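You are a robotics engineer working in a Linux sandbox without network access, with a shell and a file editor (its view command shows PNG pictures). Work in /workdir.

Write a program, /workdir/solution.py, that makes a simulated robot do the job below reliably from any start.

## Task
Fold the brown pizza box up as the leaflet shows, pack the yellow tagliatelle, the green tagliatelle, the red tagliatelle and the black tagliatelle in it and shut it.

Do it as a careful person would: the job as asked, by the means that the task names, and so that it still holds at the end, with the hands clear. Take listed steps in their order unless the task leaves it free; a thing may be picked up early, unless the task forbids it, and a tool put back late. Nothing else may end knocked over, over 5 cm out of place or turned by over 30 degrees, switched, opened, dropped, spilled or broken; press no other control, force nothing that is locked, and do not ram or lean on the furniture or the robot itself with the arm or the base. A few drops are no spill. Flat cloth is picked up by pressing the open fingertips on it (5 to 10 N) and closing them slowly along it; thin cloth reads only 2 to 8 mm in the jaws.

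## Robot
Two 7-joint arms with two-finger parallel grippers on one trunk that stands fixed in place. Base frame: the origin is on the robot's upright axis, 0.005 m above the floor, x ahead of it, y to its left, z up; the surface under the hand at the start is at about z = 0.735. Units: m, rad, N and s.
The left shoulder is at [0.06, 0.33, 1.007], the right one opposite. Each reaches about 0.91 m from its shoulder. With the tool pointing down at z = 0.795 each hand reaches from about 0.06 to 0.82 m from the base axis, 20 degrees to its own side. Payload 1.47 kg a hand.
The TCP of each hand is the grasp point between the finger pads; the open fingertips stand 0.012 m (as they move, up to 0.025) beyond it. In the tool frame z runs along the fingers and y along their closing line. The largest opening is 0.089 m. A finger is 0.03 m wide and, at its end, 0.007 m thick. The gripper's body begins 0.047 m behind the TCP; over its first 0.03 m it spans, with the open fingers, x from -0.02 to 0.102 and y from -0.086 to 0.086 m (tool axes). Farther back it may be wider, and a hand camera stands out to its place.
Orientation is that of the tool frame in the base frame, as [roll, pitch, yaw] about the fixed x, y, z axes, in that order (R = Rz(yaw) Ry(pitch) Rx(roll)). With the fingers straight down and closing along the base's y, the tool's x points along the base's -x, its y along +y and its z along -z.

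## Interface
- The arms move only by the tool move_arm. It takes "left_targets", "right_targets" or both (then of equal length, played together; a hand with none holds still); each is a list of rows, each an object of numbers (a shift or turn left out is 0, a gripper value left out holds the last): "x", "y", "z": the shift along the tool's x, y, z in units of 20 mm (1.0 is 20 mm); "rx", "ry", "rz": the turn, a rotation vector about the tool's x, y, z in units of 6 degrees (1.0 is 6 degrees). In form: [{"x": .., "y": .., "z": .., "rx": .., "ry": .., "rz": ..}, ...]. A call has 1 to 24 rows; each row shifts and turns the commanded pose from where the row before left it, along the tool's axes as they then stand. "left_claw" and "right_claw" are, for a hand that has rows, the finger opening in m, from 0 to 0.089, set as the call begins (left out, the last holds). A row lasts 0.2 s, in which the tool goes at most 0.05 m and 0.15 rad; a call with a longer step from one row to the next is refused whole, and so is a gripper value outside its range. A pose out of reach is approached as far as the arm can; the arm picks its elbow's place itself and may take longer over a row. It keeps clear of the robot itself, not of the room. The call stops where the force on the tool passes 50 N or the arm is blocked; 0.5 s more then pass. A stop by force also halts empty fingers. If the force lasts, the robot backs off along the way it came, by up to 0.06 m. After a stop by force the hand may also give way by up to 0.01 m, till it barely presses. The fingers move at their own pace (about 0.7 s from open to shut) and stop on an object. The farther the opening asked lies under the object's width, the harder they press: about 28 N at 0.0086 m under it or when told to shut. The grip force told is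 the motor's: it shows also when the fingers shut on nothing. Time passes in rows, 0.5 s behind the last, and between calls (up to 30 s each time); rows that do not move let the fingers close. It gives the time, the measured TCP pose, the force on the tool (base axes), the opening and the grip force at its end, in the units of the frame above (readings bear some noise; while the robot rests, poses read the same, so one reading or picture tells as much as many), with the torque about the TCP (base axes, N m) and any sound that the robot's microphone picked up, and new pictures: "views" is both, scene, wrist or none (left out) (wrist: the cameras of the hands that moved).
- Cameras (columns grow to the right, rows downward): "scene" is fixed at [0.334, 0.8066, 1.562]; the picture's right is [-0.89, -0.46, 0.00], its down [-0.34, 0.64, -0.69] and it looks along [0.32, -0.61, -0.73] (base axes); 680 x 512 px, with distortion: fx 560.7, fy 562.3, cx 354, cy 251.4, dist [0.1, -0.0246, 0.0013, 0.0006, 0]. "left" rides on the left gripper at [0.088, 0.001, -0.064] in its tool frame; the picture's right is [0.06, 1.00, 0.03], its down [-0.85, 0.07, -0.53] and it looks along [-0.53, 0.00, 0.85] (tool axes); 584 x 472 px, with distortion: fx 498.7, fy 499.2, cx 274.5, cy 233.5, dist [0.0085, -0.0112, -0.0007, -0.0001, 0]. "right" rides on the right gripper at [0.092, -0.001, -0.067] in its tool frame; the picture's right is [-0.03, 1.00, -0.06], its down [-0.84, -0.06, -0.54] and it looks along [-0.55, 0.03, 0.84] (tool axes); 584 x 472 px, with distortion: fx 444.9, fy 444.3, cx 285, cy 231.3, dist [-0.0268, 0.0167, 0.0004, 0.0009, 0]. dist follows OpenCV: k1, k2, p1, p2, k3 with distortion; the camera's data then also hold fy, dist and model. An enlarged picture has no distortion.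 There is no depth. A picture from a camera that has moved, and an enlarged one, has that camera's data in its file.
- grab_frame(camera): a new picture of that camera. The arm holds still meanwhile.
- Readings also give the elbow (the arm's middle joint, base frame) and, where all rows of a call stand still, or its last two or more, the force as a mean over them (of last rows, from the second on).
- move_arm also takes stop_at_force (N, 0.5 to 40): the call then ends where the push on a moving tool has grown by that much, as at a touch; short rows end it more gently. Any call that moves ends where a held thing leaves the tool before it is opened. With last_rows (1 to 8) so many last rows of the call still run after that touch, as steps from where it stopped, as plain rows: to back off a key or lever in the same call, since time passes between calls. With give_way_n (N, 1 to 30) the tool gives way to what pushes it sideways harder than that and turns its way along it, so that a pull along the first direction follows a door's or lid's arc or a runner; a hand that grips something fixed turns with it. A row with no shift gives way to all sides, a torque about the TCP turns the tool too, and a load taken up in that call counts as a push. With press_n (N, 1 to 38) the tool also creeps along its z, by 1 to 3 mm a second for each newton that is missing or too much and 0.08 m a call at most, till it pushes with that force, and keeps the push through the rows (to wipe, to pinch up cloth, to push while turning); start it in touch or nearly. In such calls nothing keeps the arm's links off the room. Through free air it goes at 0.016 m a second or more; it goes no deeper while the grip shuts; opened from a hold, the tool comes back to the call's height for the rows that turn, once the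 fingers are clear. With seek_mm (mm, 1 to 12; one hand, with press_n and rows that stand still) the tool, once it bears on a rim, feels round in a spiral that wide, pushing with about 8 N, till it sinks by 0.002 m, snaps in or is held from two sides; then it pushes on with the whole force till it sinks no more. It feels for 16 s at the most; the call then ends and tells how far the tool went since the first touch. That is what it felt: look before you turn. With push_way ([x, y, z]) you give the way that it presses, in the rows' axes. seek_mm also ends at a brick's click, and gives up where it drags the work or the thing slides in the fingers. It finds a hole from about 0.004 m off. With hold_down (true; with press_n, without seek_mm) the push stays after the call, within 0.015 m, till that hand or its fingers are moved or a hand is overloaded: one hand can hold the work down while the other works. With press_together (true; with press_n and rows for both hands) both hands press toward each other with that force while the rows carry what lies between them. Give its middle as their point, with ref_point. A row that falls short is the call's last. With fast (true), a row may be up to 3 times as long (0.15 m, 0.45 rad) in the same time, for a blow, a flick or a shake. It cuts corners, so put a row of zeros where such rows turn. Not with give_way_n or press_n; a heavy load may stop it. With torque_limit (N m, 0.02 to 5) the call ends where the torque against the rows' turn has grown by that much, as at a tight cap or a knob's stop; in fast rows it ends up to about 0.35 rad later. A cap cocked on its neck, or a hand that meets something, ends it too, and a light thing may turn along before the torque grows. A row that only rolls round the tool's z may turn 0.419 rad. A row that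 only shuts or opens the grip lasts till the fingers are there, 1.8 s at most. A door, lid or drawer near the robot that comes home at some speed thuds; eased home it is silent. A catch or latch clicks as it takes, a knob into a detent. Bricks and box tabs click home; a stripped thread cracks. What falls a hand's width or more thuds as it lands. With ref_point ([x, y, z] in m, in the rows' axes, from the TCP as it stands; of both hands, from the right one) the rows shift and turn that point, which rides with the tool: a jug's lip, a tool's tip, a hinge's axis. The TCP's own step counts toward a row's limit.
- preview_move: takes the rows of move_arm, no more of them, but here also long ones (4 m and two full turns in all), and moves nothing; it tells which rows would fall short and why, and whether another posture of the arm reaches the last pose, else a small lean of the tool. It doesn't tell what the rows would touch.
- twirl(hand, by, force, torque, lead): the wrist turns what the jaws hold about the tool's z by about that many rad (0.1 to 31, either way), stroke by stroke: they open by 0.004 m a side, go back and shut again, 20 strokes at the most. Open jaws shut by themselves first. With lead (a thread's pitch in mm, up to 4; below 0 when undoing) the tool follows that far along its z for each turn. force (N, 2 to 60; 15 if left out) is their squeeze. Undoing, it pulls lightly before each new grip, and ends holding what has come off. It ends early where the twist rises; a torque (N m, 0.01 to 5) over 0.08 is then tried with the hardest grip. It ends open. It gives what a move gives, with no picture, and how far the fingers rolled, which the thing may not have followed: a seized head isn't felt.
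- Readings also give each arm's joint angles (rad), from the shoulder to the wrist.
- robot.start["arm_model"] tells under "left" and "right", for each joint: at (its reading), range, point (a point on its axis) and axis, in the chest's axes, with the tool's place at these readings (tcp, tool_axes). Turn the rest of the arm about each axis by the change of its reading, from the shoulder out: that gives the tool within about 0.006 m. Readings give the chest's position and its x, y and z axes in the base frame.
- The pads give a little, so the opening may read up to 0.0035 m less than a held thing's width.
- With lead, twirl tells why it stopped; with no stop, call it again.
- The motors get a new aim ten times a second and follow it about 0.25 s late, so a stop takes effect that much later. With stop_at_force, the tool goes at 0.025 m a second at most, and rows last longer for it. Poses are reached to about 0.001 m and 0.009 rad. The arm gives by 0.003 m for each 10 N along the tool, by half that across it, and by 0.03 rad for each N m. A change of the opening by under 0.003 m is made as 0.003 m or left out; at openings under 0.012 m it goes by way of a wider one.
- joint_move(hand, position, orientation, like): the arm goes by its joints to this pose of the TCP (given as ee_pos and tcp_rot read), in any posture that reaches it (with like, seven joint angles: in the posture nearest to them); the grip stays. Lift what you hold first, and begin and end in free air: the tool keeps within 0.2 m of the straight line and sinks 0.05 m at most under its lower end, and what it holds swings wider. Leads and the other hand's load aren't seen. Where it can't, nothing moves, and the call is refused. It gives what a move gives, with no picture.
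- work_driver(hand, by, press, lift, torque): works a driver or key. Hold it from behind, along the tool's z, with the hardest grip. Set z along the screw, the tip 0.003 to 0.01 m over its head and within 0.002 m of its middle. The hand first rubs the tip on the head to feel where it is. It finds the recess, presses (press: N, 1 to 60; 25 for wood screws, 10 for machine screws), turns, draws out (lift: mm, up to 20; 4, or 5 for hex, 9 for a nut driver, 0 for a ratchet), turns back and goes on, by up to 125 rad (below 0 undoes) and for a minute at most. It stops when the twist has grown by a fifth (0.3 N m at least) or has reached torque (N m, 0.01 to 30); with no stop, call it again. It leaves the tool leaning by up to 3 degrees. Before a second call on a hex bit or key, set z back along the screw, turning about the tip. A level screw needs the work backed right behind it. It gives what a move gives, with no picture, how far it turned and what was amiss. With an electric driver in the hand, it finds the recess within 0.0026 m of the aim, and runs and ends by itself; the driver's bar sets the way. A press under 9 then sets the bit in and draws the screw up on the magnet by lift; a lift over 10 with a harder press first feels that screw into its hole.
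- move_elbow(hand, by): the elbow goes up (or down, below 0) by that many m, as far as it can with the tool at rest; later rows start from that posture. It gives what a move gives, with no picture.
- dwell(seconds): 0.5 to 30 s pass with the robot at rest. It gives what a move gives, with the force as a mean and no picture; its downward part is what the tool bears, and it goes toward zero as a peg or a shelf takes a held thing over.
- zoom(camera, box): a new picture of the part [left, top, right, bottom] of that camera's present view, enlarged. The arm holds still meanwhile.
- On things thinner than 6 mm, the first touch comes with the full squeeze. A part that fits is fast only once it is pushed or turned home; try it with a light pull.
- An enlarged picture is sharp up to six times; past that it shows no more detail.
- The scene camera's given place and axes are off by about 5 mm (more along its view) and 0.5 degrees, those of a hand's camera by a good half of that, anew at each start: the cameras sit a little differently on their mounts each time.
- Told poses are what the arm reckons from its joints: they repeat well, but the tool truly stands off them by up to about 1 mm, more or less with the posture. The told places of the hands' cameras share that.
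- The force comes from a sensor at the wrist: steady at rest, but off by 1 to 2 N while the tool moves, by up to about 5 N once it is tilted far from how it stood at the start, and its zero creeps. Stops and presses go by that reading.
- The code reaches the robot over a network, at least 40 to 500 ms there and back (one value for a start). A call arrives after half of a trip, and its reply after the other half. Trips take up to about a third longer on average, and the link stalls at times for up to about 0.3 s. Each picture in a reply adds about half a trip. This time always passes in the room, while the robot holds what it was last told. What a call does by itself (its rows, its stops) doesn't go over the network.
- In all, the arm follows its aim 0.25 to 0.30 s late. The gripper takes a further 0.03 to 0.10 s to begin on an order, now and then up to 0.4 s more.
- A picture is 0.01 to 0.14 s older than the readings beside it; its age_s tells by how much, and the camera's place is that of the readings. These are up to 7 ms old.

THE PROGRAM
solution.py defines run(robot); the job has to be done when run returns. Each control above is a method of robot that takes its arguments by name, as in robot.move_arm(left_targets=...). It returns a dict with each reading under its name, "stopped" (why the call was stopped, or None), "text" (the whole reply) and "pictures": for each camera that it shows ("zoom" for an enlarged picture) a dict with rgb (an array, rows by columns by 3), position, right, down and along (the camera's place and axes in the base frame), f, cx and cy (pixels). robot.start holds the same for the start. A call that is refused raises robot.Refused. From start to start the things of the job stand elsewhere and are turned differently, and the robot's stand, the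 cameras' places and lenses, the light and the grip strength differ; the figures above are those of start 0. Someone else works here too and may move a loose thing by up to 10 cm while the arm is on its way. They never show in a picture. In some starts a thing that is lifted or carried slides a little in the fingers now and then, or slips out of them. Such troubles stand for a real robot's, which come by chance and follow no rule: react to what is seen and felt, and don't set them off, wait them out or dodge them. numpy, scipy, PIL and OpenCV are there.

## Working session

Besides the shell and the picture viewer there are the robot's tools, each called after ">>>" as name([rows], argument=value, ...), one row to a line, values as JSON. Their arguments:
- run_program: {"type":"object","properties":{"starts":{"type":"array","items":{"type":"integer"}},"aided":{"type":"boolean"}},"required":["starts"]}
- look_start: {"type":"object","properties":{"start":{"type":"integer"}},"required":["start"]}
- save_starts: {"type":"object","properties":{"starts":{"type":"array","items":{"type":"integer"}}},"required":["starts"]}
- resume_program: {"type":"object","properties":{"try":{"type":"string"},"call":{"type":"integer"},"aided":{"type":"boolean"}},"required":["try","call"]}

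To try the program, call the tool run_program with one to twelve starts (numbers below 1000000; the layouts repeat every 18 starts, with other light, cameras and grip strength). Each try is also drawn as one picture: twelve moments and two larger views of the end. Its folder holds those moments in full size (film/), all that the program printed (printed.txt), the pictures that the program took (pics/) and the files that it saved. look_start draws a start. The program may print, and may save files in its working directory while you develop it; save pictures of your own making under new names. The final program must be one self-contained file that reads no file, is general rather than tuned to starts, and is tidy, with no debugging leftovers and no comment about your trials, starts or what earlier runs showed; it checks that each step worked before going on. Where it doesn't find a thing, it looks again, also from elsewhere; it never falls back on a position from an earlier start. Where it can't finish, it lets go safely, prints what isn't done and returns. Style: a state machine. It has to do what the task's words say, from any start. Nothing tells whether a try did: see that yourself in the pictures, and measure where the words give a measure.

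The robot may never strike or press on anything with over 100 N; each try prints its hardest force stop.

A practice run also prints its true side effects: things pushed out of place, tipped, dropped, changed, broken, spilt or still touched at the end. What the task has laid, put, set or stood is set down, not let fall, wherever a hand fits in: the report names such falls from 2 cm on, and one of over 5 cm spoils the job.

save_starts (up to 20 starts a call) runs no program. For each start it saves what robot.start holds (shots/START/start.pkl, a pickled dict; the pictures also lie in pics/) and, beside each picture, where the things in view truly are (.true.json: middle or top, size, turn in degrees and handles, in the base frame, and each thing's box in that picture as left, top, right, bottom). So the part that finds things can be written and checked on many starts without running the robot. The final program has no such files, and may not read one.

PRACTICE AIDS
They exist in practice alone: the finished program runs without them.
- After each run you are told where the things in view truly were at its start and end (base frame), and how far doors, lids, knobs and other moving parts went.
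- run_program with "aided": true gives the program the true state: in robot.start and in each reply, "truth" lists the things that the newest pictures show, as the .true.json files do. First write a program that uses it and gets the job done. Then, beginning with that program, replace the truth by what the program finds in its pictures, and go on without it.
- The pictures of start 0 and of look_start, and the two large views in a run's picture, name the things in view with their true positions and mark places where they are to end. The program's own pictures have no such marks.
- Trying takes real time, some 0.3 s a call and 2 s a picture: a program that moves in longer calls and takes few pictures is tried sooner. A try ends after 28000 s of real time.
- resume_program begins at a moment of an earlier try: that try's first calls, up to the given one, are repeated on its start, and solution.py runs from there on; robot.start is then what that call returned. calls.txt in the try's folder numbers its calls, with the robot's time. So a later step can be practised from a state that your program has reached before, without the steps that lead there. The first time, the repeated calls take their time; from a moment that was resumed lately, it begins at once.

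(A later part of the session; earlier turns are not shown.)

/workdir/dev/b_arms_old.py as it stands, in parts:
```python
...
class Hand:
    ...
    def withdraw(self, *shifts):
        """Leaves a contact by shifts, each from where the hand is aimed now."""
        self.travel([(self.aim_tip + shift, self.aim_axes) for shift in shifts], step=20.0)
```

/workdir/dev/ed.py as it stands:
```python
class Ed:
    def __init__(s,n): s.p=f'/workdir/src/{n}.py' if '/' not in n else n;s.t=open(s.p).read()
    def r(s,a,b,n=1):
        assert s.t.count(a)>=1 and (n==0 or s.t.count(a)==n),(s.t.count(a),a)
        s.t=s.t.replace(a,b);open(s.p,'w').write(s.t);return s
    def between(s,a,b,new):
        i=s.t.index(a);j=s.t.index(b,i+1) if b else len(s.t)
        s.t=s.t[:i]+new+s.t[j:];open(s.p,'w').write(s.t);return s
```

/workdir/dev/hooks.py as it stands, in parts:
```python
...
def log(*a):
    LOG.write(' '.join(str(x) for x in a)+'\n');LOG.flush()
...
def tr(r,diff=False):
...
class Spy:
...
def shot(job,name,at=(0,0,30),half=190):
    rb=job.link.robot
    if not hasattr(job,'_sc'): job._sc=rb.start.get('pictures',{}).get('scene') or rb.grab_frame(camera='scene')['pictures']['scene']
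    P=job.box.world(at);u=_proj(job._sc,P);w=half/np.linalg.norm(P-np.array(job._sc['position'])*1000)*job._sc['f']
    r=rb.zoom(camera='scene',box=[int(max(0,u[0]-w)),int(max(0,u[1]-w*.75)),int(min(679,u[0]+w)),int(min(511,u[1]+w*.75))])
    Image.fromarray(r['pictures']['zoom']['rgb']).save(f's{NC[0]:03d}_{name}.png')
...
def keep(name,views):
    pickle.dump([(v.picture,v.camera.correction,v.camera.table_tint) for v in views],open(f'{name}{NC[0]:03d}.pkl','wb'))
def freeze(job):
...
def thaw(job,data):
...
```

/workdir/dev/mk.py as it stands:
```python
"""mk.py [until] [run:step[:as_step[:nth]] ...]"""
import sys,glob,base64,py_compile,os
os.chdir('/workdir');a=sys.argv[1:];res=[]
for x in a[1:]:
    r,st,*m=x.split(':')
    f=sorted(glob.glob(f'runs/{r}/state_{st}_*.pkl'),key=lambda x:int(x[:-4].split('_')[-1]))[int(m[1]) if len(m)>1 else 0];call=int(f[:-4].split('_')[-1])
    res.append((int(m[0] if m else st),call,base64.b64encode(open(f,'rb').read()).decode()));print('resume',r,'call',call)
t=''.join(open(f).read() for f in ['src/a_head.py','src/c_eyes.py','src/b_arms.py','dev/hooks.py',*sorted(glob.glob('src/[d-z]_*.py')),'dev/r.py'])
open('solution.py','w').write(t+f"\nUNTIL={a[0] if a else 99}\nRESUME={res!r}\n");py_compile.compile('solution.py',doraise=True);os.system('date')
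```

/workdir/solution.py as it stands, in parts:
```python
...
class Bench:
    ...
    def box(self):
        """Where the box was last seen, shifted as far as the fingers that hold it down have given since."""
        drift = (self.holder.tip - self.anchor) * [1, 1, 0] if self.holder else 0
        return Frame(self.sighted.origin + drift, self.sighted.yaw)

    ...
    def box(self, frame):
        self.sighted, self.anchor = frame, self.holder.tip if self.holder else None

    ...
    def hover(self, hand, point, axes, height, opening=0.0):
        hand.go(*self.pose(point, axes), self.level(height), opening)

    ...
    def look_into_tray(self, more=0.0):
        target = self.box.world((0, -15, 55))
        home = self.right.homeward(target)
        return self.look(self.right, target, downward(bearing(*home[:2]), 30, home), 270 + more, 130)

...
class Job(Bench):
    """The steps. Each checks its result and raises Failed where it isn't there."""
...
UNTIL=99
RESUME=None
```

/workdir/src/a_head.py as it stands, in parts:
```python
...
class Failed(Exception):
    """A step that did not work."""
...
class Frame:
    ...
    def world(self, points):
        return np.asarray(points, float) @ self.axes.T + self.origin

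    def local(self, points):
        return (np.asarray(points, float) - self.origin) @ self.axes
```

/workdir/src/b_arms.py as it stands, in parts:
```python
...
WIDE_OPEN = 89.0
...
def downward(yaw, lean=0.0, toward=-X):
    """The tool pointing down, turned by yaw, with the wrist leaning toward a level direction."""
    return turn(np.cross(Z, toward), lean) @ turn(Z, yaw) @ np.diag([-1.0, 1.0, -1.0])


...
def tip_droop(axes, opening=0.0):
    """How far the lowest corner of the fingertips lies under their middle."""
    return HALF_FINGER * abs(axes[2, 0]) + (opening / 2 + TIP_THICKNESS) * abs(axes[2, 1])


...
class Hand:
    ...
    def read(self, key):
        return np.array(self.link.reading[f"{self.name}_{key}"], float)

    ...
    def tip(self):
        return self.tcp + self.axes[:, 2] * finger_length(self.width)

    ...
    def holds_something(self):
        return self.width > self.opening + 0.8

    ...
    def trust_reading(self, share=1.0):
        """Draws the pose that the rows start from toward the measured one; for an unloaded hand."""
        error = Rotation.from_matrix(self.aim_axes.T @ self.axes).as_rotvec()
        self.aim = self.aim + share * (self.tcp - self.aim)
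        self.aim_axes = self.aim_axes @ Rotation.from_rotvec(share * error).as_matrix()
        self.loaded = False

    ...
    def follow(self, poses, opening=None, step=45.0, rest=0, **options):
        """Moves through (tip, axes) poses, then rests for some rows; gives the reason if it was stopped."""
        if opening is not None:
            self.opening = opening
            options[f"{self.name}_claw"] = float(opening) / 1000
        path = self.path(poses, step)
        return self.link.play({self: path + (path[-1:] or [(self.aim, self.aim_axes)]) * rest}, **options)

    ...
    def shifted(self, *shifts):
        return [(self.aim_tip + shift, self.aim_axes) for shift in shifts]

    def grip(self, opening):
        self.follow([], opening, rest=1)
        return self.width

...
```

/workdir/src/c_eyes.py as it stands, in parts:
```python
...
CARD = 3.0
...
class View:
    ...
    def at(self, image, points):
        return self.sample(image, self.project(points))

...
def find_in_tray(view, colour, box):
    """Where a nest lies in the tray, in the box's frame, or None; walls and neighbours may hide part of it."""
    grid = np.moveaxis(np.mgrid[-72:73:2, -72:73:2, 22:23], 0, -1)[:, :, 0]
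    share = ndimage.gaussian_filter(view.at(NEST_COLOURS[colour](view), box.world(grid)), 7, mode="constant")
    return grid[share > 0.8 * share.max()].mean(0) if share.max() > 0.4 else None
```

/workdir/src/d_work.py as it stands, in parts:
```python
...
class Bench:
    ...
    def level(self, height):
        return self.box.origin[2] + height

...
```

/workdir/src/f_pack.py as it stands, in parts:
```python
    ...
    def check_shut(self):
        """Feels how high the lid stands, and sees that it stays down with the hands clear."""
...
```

>>> resume_program(try="045_start7", call=214, aided=true)

```text
start 7: the program ran to its end; ended at 576 s after 75 calls; force stops 0; side effects: nest black is still touched; picture: runs/046_start7/film.png
truly, at the start (base frame, m): brown pizza box middle [0.502, 0.117, 0.736], turned 21.0 degrees; tagliatelle middle [0.445, -0.412, 0.747], turned 85.0 degrees; brown pizza box inside top [0.501, 0.119, 0.737], turned 21.0 degrees; tagliatelle middle [0.543, -0.268, 0.747], turned 114.0 degrees; tagliatelle middle [0.523, -0.202, 0.747], turned -39.0 degrees; tagliatelle middle [0.42, -0.135, 0.747], turned 63.0 degrees; brown pizza box front wall middle [0.542, 0.011, 0.736], turned to -0.0 degrees (shut 90.0, open 0.0); brown pizza box wall top middle [0.553, -0.017, 0.736], turned to -0.0 degrees (shut 90.0, open 0.0); brown pizza box inner wall middle [0.563, -0.044, 0.736], turned to -0.0 degrees (shut 90.0, open 0.0); black salt vial middle [0.587, -0.449, 0.789], turned 49.0 degrees; brown pizza box right front ear middle [0.643, 0.05, 0.736], turned to -0.0 degrees (shut 90.0, open 0.0); brown pizza box left front ear middle [0.441, -0.027, 0.736], turned to -0.0 degrees (shut 90.0, open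 0.0); brown pizza box right side middle [0.603, 0.156, 0.736], turned to -0.0 degrees (shut 90.0, open 0.0); brown pizza box left side middle [0.401, 0.078, 0.736], turned to -0.0 degrees (shut 90.0, open 0.0); red salt vial middle [0.484, -0.547, 0.789], turned 156.0 degrees; pizza box leaflet middle [0.828, 0.086, 0.867], turned -74.0 degrees
truly, at the end (base frame, m): brown pizza box middle [0.447, 0.06, 0.736], turned -5.0 degrees; tagliatelle middle [0.483, 0.083, 0.75], turned 65.0 degrees; brown pizza box inside top [0.447, 0.061, 0.737], turned -5.0 degrees; tagliatelle middle [0.475, 0.021, 0.75], turned 104.0 degrees; tagliatelle middle [0.412, 0.089, 0.75], turned -15.0 degrees; tagliatelle middle [0.408, 0.022, 0.822], turned 74.0 degrees; brown pizza box wall top middle [0.44, -0.024, 0.789], turned to 88.7 degrees (shut 90.0, open 0.0); brown pizza box left front ear middle [0.387, -0.019, 0.763], turned to 89.6 degrees (shut 90.0, open 0.0); brown pizza box inner wall middle [0.44, -0.02, 0.763], turned to 90.5 degrees (shut 90.0, open 0.0); brown pizza box front wall middle [0.439, -0.027, 0.763], turned to 89.5 degrees (shut 90.0, open 0.0); brown pizza box left side middle [0.366, 0.067, 0.763], turned to 89.2 degrees (shut 90.0, open 0.0); brown pizza box right front ear middle [0.492, -0.028, 0.763], turned to 89.6 degrees (shut 90.0, open 0.0); brown pizza box right side middle [0.529, 0.052, 0.763], turned to 89.2 degrees (shut 90.0, open 0.0); brown pizza box left back ear middle [0.402, 0.148, 0.763], turned to 88.1 degrees (shut 90.0, open 0.0); brown pizza box right back ear middle [0.507, 0.139, 0.763], turned to 88.1 degrees (shut 90.0, open 0.0); brown pizza box back wall middle [0.457, 0.168, 0.751], turned to 34.8 degrees (shut 90.0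, open 0.0)
truly, parts that move: brown pizza box front wall turns from 90 (shut) to 0 (open) degrees: -0 at the start, -0 to 90.3 on the way, 89.5 at the end; brown pizza box wall top turns from 90 (shut) to 0 (open) degrees: -0 at the start, -0 to 89.6 on the way, 88.7 at the end; brown pizza box inner wall turns from 90 (shut) to 0 (open) degrees: -0 at the start, -0 to 91 on the way, 90.5 at the end; brown pizza box right front ear turns from 90 (shut) to 0 (open) degrees: -0 at the start, -0 to 89.8 on the way, 89.6 at the end; brown pizza box left front ear turns from 90 (shut) to 0 (open) degrees: -0 at the start, -0 to 89.6 on the way, 89.6 at the end; brown pizza box right side turns from 90 (shut) to 0 (open) degrees: -0 at the start, -0 to 89.2 on the way, 89.2 at the end; brown pizza box left side turns from 90 (shut) to 0 (open) degrees: -0 at the start, -0 to 89.2 on the way, 89.2 at the end; brown pizza box left back ear turns from 90 (shut) to 0 (open) degrees: 88 at the start, 87.9 to 88.7 on the way, 88.1 at the end
```

```bash
cd /workdir && cat runs/046_start7/log.txt
```

```text
== 16 214 crease_flap real0
218 t450 flap l(0.0 278.9 95.9) F(-0.3 5.1 2.6) w3.1 r(-0.8 18.9 3.1) F(4.6 3.4 26.5) err(0.0 4.4)-1.1 F=90 I=90 LBe=88 Lw=91 Ls=89 Fl=110 RBe=88 RFe=90 Rs=89 T=89 
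222 t456 out l(0.5 370.7 218.8) F(0.2 -0.1 0.2) w23.9 err(-3.9 3.4)-1.1 B=35 Fl=54 
== 17 222 pick_nest yellow real22
grasp (449 -411 747) 300 307 322 322 319 321 324 306 314 268 246 201 213 228 214 203 198 155 124 110 130 131 142 144 132
near [('(-3.2 1.6 0.0)', -2, np.float64(0.97))] true(-3.6 -1.5 -0.4) 56
231 t472 grip 48.6 6N r(29.4 -466.4 0.8) F(0.3 0.2 2.0) w50.5 Rw=92 
== 18 231 place_nest yellow real32
235 locate err(-1.1 2.7)0.8 moved (-3 1) -1.9 sup26 c0.65
237 t489 down r(32.4 30.1 5.3) F(0.4 -0.1 1.4) w50.5 LFe=90 
242 locate err(-1.0 2.5)0.8 moved (-0 0) -0.0 sup26 c0.62
placed [31. 31.] [30.         31.67088608 22.        ] true(1.5 -2.0 15.6)
== 19 242 pick_nest green real53
grasp (547 -266 747) 4 3 2 2 2 2 2 1 3 22 52 98 132 147 132 102 57 21 2 3 2 2 2 19 34
near [('(-0.6 -2.5 0.0)', 0, np.float64(0.98))] true(-3.8 -2.5 -0.4) 53
   ! 250 stopped in row 1 (right hand): the held thing left the tool; the commanded pose is now the measured one
250 t510 grip 46.4 9N r(130.8 -311.0 0.3) F(0.4 0.0 1.5) w49.9 
== 20 250 place_nest green real62
252 locate err(-1.0 2.6)0.8 moved (-0 -0) -0.0 sup26 c0.68
255 t522 down r(30.5 -32.9 3.2) F(0.5 0.1 1.5) w49.6 
260 locate err(-1.2 2.7)0.7 moved (0 -0) 0.1 sup25 c0.60
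placed [ 31. -33.] [ 31.11731844 -34.5698324   22.        ] true(-0.4 -0.3 15.6)
== 21 260 pick_nest red real77
grasp (526 -199 747) 16 3 2 2 2 2 2 1 1 1 0 0 0 0 0 1 1 1 2 2 2 2 2 3 16
near [('(-1.2 -1.4 0.0)', 0, np.float64(0.95))] true(-2.7 -3.1 -0.4) 55
268 t543 grip 48.3 7N r(103.4 -247.5 1.4) F(0.3 0.1 2.2) w50.5 
== 22 268 place_nest red real88
270 locate err(-1.2 2.2)0.9 moved (-0 0) -0.2 sup26 c0.66
272 t554 down r(-35.7 30.6 3.9) F(0.2 -0.1 1.0) w50.5 
277 locate err(-0.6 2.2)0.6 moved (-1 0) 0.3 sup26 c0.57
placed [-35.  31.] [-36.92890995  27.32701422  22.        ] true(-3.3 -3.4 15.6)
== 23 277 pick_nest black real102
grasp (421 -132 747) 3 3 2 2 2 2 2 1 1 1 0 0 0 0 0 1 1 1 2 2 2 2 2 3 3
near [('(0.4 -0.9 0.0)', 1, np.float64(0.95))] true(-0.7 -3.3 -0.4) 55
284 t572 grip 52.2 1N r(-7.8 -191.1 0.2) F(0.3 -0.2 1.3) w53.3 
== 24 284 place_nest black real110
286 locate err(-0.7 2.4)0.6 moved (0 -0) 0.1 sup26 c0.57
287 t576 down r(-33.3 -37.3 74.5) F(0.4 -0.4 1.2) w52.7 
FAILED the black tagliatelle slipped from the jaws
```

View /workdir/runs/046_start7/film.png

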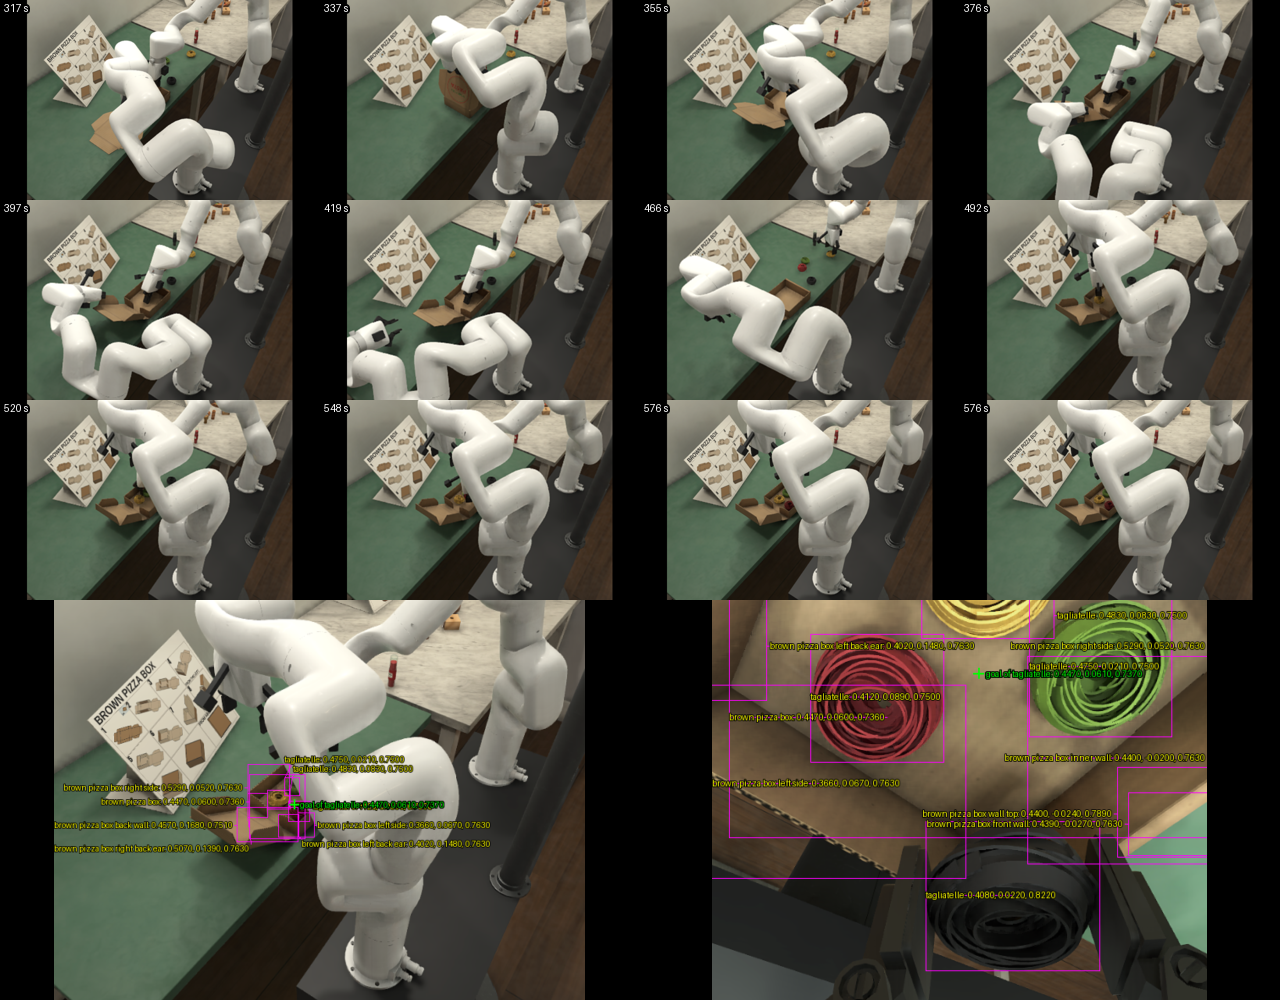

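```bash
cd /workdir && python3 - <<'E'
exec(open('/workdir/dev/ed.py').read())
Ed('b_arms').r('''    def holds_something(self):
        return self.width > self.opening + 0.8
''','''    def squeeze(self):
        return float(self.read("grasp_force"))
''')
e=Ed('f_pack')
e.r('''np.arange(width - 3, 30, -4):
            hand.grip(opening)
            if hand.holds_something:''','''np.arange(width - 1, 35, -3.1):
            hand.grip(opening)
            if hand.squeeze > 3:''')
e.r('''        if hand.holds_something:
            hand.feel''','''        if hand.squeeze > 1:
            hand.feel''')
e.r("if not hand.holds_something:","if hand.squeeze <= 1:")
e.r("self.level(max(6, 3 + tip_droop(axes)))","self.level(8 + tip_droop(axes))")
E
python3 dev/mk.py 99 046_start7:23
```

```text
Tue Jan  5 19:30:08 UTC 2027
resume 046_start7 call 277
```

>>> resume_program(try="046_start7", call=277, aided=true)

```text
start 7: the program ran to its end; ended at 649 s after 51 calls; force stops 0; side effects: none; picture: runs/047_start7/film.png
truly, at the start (base frame, m): brown pizza box middle [0.502, 0.117, 0.736], turned 21.0 degrees; tagliatelle middle [0.445, -0.412, 0.747], turned 85.0 degrees; brown pizza box inside top [0.501, 0.119, 0.737], turned 21.0 degrees; tagliatelle middle [0.543, -0.268, 0.747], turned 114.0 degrees; tagliatelle middle [0.523, -0.202, 0.747], turned -39.0 degrees; tagliatelle middle [0.42, -0.135, 0.747], turned 63.0 degrees; brown pizza box front wall middle [0.542, 0.011, 0.736], turned to -0.0 degrees (shut 90.0, open 0.0); brown pizza box wall top middle [0.553, -0.017, 0.736], turned to -0.0 degrees (shut 90.0, open 0.0); brown pizza box inner wall middle [0.563, -0.044, 0.736], turned to -0.0 degrees (shut 90.0, open 0.0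); black salt vial middle [0.587, -0.449, 0.789], turned 49.0 degrees; brown pizza box right front ear middle [0.643, 0.05, 0.736], turned to -0.0 degrees (shut 90.0, open 0.0); brown pizza box left front ear middle [0.441, -0.027, 0.736], turned to -0.0 degrees (shut 90.0, open 0.0); brown pizza box right side middle [0.603, 0.156, 0.736], turned to -0.0 degrees (shut 90.0, open 0.0); brown pizza box left side middle [0.401, 0.078, 0.736], turned to -0.0 degrees (shut 90.0, open 0.0); red salt vial middle [0.484, -0.547, 0.789], turned 156.0 degrees; pizza box leaflet middle [0.828, 0.086, 0.867], turned -74.0 degrees
truly, at the end (base frame, m): brown pizza box middle [0.448, 0.048, 0.736], turned -5.0 degrees; brown pizza box wall top middle [0.441, -0.035, 0.789], turned to 88.2 degrees (shut 90.0, open 0.0); brown pizza box front wall middle [0.44, -0.038, 0.763], turned to 89.5 degrees (shut 90.0, open 0.0); brown pizza box inner wall middle [0.441, -0.031, 0.763], turned to 91.0 degrees (shut 90.0, open 0.0); brown pizza box lid flap middle [0.441, -0.027, 0.76], turned to 86.2 degrees (shut 90.0, open 0.0); brown pizza box lid middle [0.448, 0.054, 0.786], turned to 93.7 degrees (shut 90.0, open 0.0); brown pizza box left side middle [0.366, 0.055, 0.763], turned to 89.6 degrees (shut 90.0, open 0.0); brown pizza box left lid wing middle [0.371, 0.058, 0.765], turned to 90.7 degrees (shut 90.0, open 0.0); brown pizza box right side middle [0.529, 0.041, 0.763], turned to 89.6 degrees (shut 90.0, open 0.0); brown pizza box right lid wing middle [0.524, 0.046, 0.765], turned to 91.6 degrees (shut 90.0, open 0.0); black salt vial middle [0.587, -0.449, 0.789], turned 49.0 degrees; brown pizza box back wall middle [0.455, 0.135, 0.763], turned to 88.6 degrees (shut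 90.0, open 0.0); red salt vial middle [0.484, -0.547, 0.789], turned 156.0 degrees
truly, parts that move: brown pizza box front wall turns from 90 (shut) to 0 (open) degrees: -0 at the start, -0 to 89.7 on the way, 89.5 at the end; brown pizza box wall top turns from 90 (shut) to 0 (open) degrees: -0 at the start, -0 to 88.7 on the way, 88.2 at the end; brown pizza box inner wall turns from 90 (shut) to 0 (open) degrees: -0 at the start, -0 to 91 on the way, 91 at the end; brown pizza box right front ear turns from 90 (shut) to 0 (open) degrees: -0 at the start, -0 to 89.6 on the way, 89.6 at the end; brown pizza box left front ear turns from 90 (shut) to 0 (open) degrees: -0 at the start, -0 to 89.6 on the way, 89.6 at the end; brown pizza box right side turns from 90 (shut) to 0 (open) degrees: -0 at the start, -0 to 89.6 on the way, 89.6 at the end; brown pizza box left side turns from 90 (shut) to 0 (open) degrees: -0 at the start, -0 to 89.6 on the way, 89.6 at the end; brown pizza box left back ear turns from 90 (shut) to 0 (open) degrees: 88.1 at the start, 88 to 90.1 on the way, 89.5 at the end
```

```bash
cd /workdir && cat runs/047_start7/log.txt
```

```text
== 23 277 pick_nest black real0
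grasp (421 -132 747) 3 3 2 2 2 2 2 4 1 1 0 0 0 0 0 1 1 1 2 2 2 2 2 3 3
near [('(0.7 -0.6 0.0)', 1, np.float64(0.95))] true(-0.6 -3.2 -0.4) 55
286 t572 grip 48.2 10N r(-7.9 -191.3 2.7) F(0.0 -0.3 1.9) w50.8 err(-0.6 2.2)0.6 F=90 I=90 LBe=88 LFe=90 Ls=89 Fl=54 RBe=88 RFe=90 Rs=89 T=89 
== 24 286 place_nest black real10
288 locate err(-0.8 2.8)0.7 moved (0 -1) -0.1 sup26 c0.58
290 t582 down r(-32.7 -37.5 5.2) F(0.2 -0.2 1.4) w50.8 B=35 
295 locate err(-0.9 2.5)0.2 moved (1 -5) 0.6 sup24 c0.58
placed [-33. -37.] [-39.38582677 -40.3832021   22.        ] true(-1.4 -0.7 15.6)
== 25 295 shut_lid real25
297 locate err(-0.8 2.0)-0.1 moved (-0 1) 0.2 sup23 c0.57
303 t605 upright l(-0.1 105.2 203.9) F(-0.1 0.8 -0.2) r(0.7 -95.1 40.9) F(0.5 -0.3 2.3) err(-0.6 -1.0)0.9 Lw=91 Lid=6 Rw=92 
304 t608 down l(0.0 77.9 94.3) F(-0.3 3.2 2.5) r(0.7 -95.8 41.7) F(0.2 -1.7 3.9) err(-0.4 -3.0)-0.1 B=90 LBe=90 Lid=13 
305 t610 145 l(0.7 57.8 77.3) F(0.5 2.5 3.4) r(0.7 -95.8 41.7) F(0.2 -1.9 4.8) Lid=51 RBe=90 
307 t613 158 l(0.7 52.3 68.1) F(0.6 0.2 4.5) Lid=68 
308 t614 158 l(0.7 52.3 68.1) F(-0.3 0.7 4.0) 
310 t618 flap l(0.6 53.1 67.8) F(-0.1 2.4 1.8) r(-0.1 -85.2 93.7) F(0.2 -2.9 2.4) Lid=70 Fl=75 
311 t619 flap l(1.0 53.8 67.4) F(-5.1 9.1 14.8) r(0.6 -74.7 88.7) F(0.0 -8.5 0.9) err(-0.2 -5.0)-0.1 B=88 Lid=72 Fl=106 
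312 t621 flap l(1.5 53.4 64.2) F(-4.3 7.6 14.3) r(1.4 -78.8 72.2) F(0.6 -7.9 0.6) Lid=79 Fl=102 
313 t623 flap l(1.5 52.9 62.2) F(-2.8 7.5 13.7) r(1.6 -81.0 60.6) F(1.0 -8.9 0.7) Lid=83 Fl=99 
314 t626 off l(1.3 50.3 59.4) F(0.6 1.3 4.9) r(0.6 -55.1 120.4) F(0.6 -0.0 1.3) Lid=88 Fl=91 
315 t629 down l(1.1 50.2 58.5) F(0.9 0.8 2.9) r(-0.3 -57.3 61.8) F(0.4 0.1 1.5) Lid=90 Fl=89 
317 t631 flush r(0.3 -57.9 56.4) F(0.2 -0.1 2.8) Lid=92 Fl=88 
318 t633 end 
== 26 318 check_shut real79
325 t646 felt r(-0.0 -55.9 53.1) F(0.3 0.0 2.5) Lid=94 
326 t648 end 
== 27 326 end real90
```

```bash
cd /workdir && ls runs/047_start7 runs/047_start7/pics | head -50; python3 - <<'E'
from PIL import Image
import glob,pickle
a=Image.open(glob.glob('runs/047_start7/s*_end.png')[0]);v=pickle.load(open(glob.glob('runs/047_start7/shut*.pkl')[0],'rb'))[0][0]['rgb']
w=pickle.load(open('runs/047_start7/v297.pkl','rb'))[0]['rgb']
im=Image.new('RGB',(584*3,472));im.paste(a.resize((584,440)),(0,0));im.paste(Image.fromarray(v),(584,0));im.paste(Image.fromarray(w),(1168,0));im.resize((1314,354)).save('tmp/a.png')
E
```

```text
runs/047_start7:
all.txt
calls.txt
film
film.png
log.txt
near281.pkl
nest279.pkl
pics
printed.txt
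s328_end.png
shut323.pkl
solution.py
state_23_277.pkl
state_24_286.pkl
state_25_295.pkl
state_26_318.pkl
state_27_326.pkl
v288.pkl
v295.pkl
v297.pkl

runs/047_start7/pics:
328_left.json
328_left.png
330_right.json
330_right.png
332_right.json
332_right.png
340_left.json
340_left.png
347_left.json
347_left.png
349_left.json
349_left.png
377_left.json
377_left.png
381_scene.json
381_scene.png
382_zoom.json
382_zoom.png
```

View /workdir/tmp/a.png

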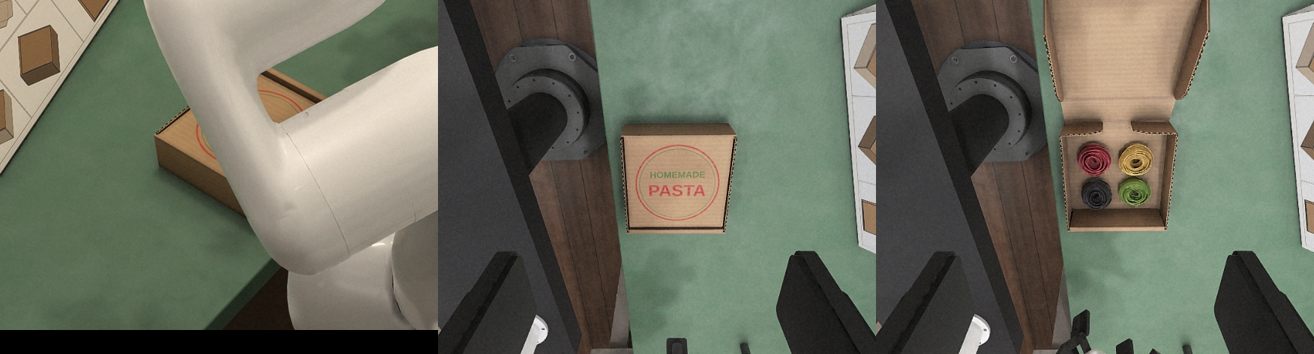

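```bash
cd /workdir && cat > src/g_run.py <<'E'


# ---------------------------------------------------------------- the state machine

DONE, GIVE_UP = "done", "give up"
State = namedtuple("State", "step on_success on_failure")
TRIES = 4


def state_table(job):
    """The states by name, in the leaflet's order. A state that fails leads to itself, or to the one that it names."""
    rows = [
        ("find the flat box", job.survey, None),
        ("draw the flat box into reach", job.slide, None),
        ("fold up the far side", partial(job.raise_side, 1), None),
        ("fold up the near side", partial(job.raise_side, -1), None),
        ("fold in the back ears", job.back_ears, None),
        ("fold in the front ears", job.front_ears, None),
        ("lift the front wall", job.pry_front, None),
        ("fold up the front wall", job.raise_front, "lift the front wall"),
        ("roll the inner wall over", job.roll_front, "fold up the front wall"),
        ("draw the tray into reach", job.draw_tray, None),
        ("press the tabs home", job.lock_tabs, None),
        ("fold up the back wall", job.raise_back, None),
        ("crease the near wing", partial(job.crease_wing, -1), None),
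        ("crease the far wing", partial(job.crease_wing, 1), None),
        ("fold in the far wing", partial(job.set_wing, 1), None),
        ("fold in the near wing", partial(job.set_wing, -1), None),
        ("fold in the flap", job.crease_flap, None),
    ]
    for colour in SLOTS:
        pick = f"pick up the {colour} tagliatelle"
        rows += [(pick, partial(job.pick_nest, colour), None),
                 (f"pack the {colour} tagliatelle", partial(job.place_nest, colour), pick)]
    rows += [("shut the lid", job.shut_lid, None), ("see that the lid stays shut", job.check_shut, "shut the lid")]
    followers = [name for name, _, _ in rows[1:]] + [DONE]
    return {name: State(step, follower, again or name) for (name, step, again), follower in zip(rows, followers)}


def run(robot):
    robot = Spy(robot)  #D
    job = Job(robot)
    states = state_table(job)
    names, failures = list(states), Counter()
    name = names[0]
    name = names[begin(job)]  #D
    while name not in (DONE, GIVE_UP):
        state, job.attempt = states[name], failures[name]
        if entering(job, names.index(name), name): break  #D
        try:
            state.step()
            name = state.on_success
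        except (Failed, robot.Refused) as reason:
            print(f"Could not {name}: {reason}.")
            log('FAILED', reason)  #D
            job.withdraw()
            failures[state.on_failure] += 1
            undone = names[names.index(name):]
            name = state.on_failure if failures[state.on_failure] < TRIES else GIVE_UP
            if sum(failures.values()) > MAXFAIL: break  #D
    if name == GIVE_UP:
        job.withdraw(for_good=True)
        print("Not done:", "; ".join(undone))
    ending(job, name)  #D
E
cat >> dev/hooks.py <<'E'
T0=time.time()
def begin(s):
    import base64
    JOB[0]=s
    if not RESUME: return 0
    r=min(RESUME,key=lambda r:sum(np.linalg.norm(pickle.loads(base64.b64decode(r[2]))[1][h.name][0]['aim']-h.tcp) for h in(s.left,s.right)))
    NC[0]=r[1];thaw(s,base64.b64decode(r[2]));return r[0]
def entering(s,i,name):
    log('==',i,NC[0],name[-22:]);open(f'state_{i}_{NC[0]}.pkl','wb').write(freeze(s));return i==UNTIL
def ending(s,name):
    log('END',name,f'real{time.time()-T0:.0f}',tr(s.link.reading));shot(s,'end',(0,60,40),260)
E
python3 - <<'E'
exec(open('/workdir/dev/ed.py').read())
Ed('a_head').r("import re\n","import re\nfrom collections import Counter, namedtuple\nfrom functools import partial\n")
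Ed('/workdir/dev/mk.py').r(",'dev/r.py']","]").r("\\nRESUME=","\\nMAXFAIL={os.environ.get('MF',2)}\\nRESUME=")
Ed('d_work').r('''    def pry(self''','''    def withdraw(self, for_good=False):
        """Opens the jaws and backs the hands off the work; one that holds the box down stays for another try."""
        for hand in (self.left, self.right):
            if hand is self.holder and not for_good or hand.tip[2] > self.level(220):
                continue
            hand.carrying = False
            if hand.squeeze > 1 and hand.width > CARD / 2:
                hand.grip(min(WIDE_OPEN, max(24, hand.width + 9)))
            hand.follow(hand.shifted(-100 * hand.aim_axes[:, 2]), step=20)
            hand.trust_reading()

    def pry(self''')
Ed('f_pack').between("    def check_shut",None,'''    def check_shut(self):
        """Sees, with the hands clear, that the lid hides the nests and stands out nowhere beyond the walls."""
        self.hover(self.right, (0, -220, 160), downward(0, 20, -Y), 130)
        view = self.look_into_tray()
        keep('shut', [view])  #D
        lines = np.moveaxis(np.mgrid[-66:67:132, -150:200, 56:57], 0, -1)
        length = (view.at(view.red > 0.17, self.box.world(lines)) > 0.5).sum() / 2
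        _, behind, above = self.box.local(view.place)
        log('shut length', length, round(178 + (behind - 88) * 56 / above), [find_in_tray(view, colour, self.box) for colour in SLOTS])  #D
        if length > 184 + (behind - 88) * 56 / above or find_in_tray(view, "green", self.box) is not None:
            raise Failed("it stands open")
''')
Ed('f_pack').r("hand.squeeze > 3:","hand.squeeze > 2.5:")
E
cat > dev/final.py <<'E'
"""builds the final solution.py"""
import glob,os,py_compile,re
os.chdir('/workdir')
t=''.join(open(f).read() for f in ['src/a_head.py','src/c_eyes.py','src/b_arms.py',*sorted(glob.glob('src/[d-z]_*.py'))])
t=''.join(l for l in t.splitlines(True) if not l.rstrip().endswith('#D'))
t=re.sub(r'\n+(# -{20})',r'\n\n\n\1',t)
open('solution.py','w').write(t);py_compile.compile('solution.py',doraise=True);os.system('wc solution.py;date')
E
grep -n "^28[2-6]" runs/047_start7/all.txt | cut -c1-90; MF=1 python3 dev/mk.py 99
```

```text
5:282 move_arm t564.9 r[1] (421 -132 791) F(0.4 -0.2 1.3) w76 q(0.7 0.1 -0.2 2.5 0.1 0.6 -
6:283 move_arm t568.8 r[16] (421 -132 759) F(0.1 -0.1 1.3) w76 q(0.7 0.2 -0.2 2.5 0.1 0.5 
7:284 move_arm t569.8 r[1] (421 -132 759) F(0.0 -0.1 1.3) w55 q(0.7 0.2 -0.2 2.5 0.1 0.5 -
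8:285 move_arm t570.7 r[1] (421 -132 759) F(0.0 -0.4 1.9) w52 q(0.7 0.2 -0.2 2.5 0.1 0.5 -
9:286 move_arm t571.8 r[1] (421 -132 760) F(0.0 -0.4 2.1) w51 q(0.7 0.2 -0.2 2.5 0.1 0.5 -
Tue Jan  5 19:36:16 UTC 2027
```

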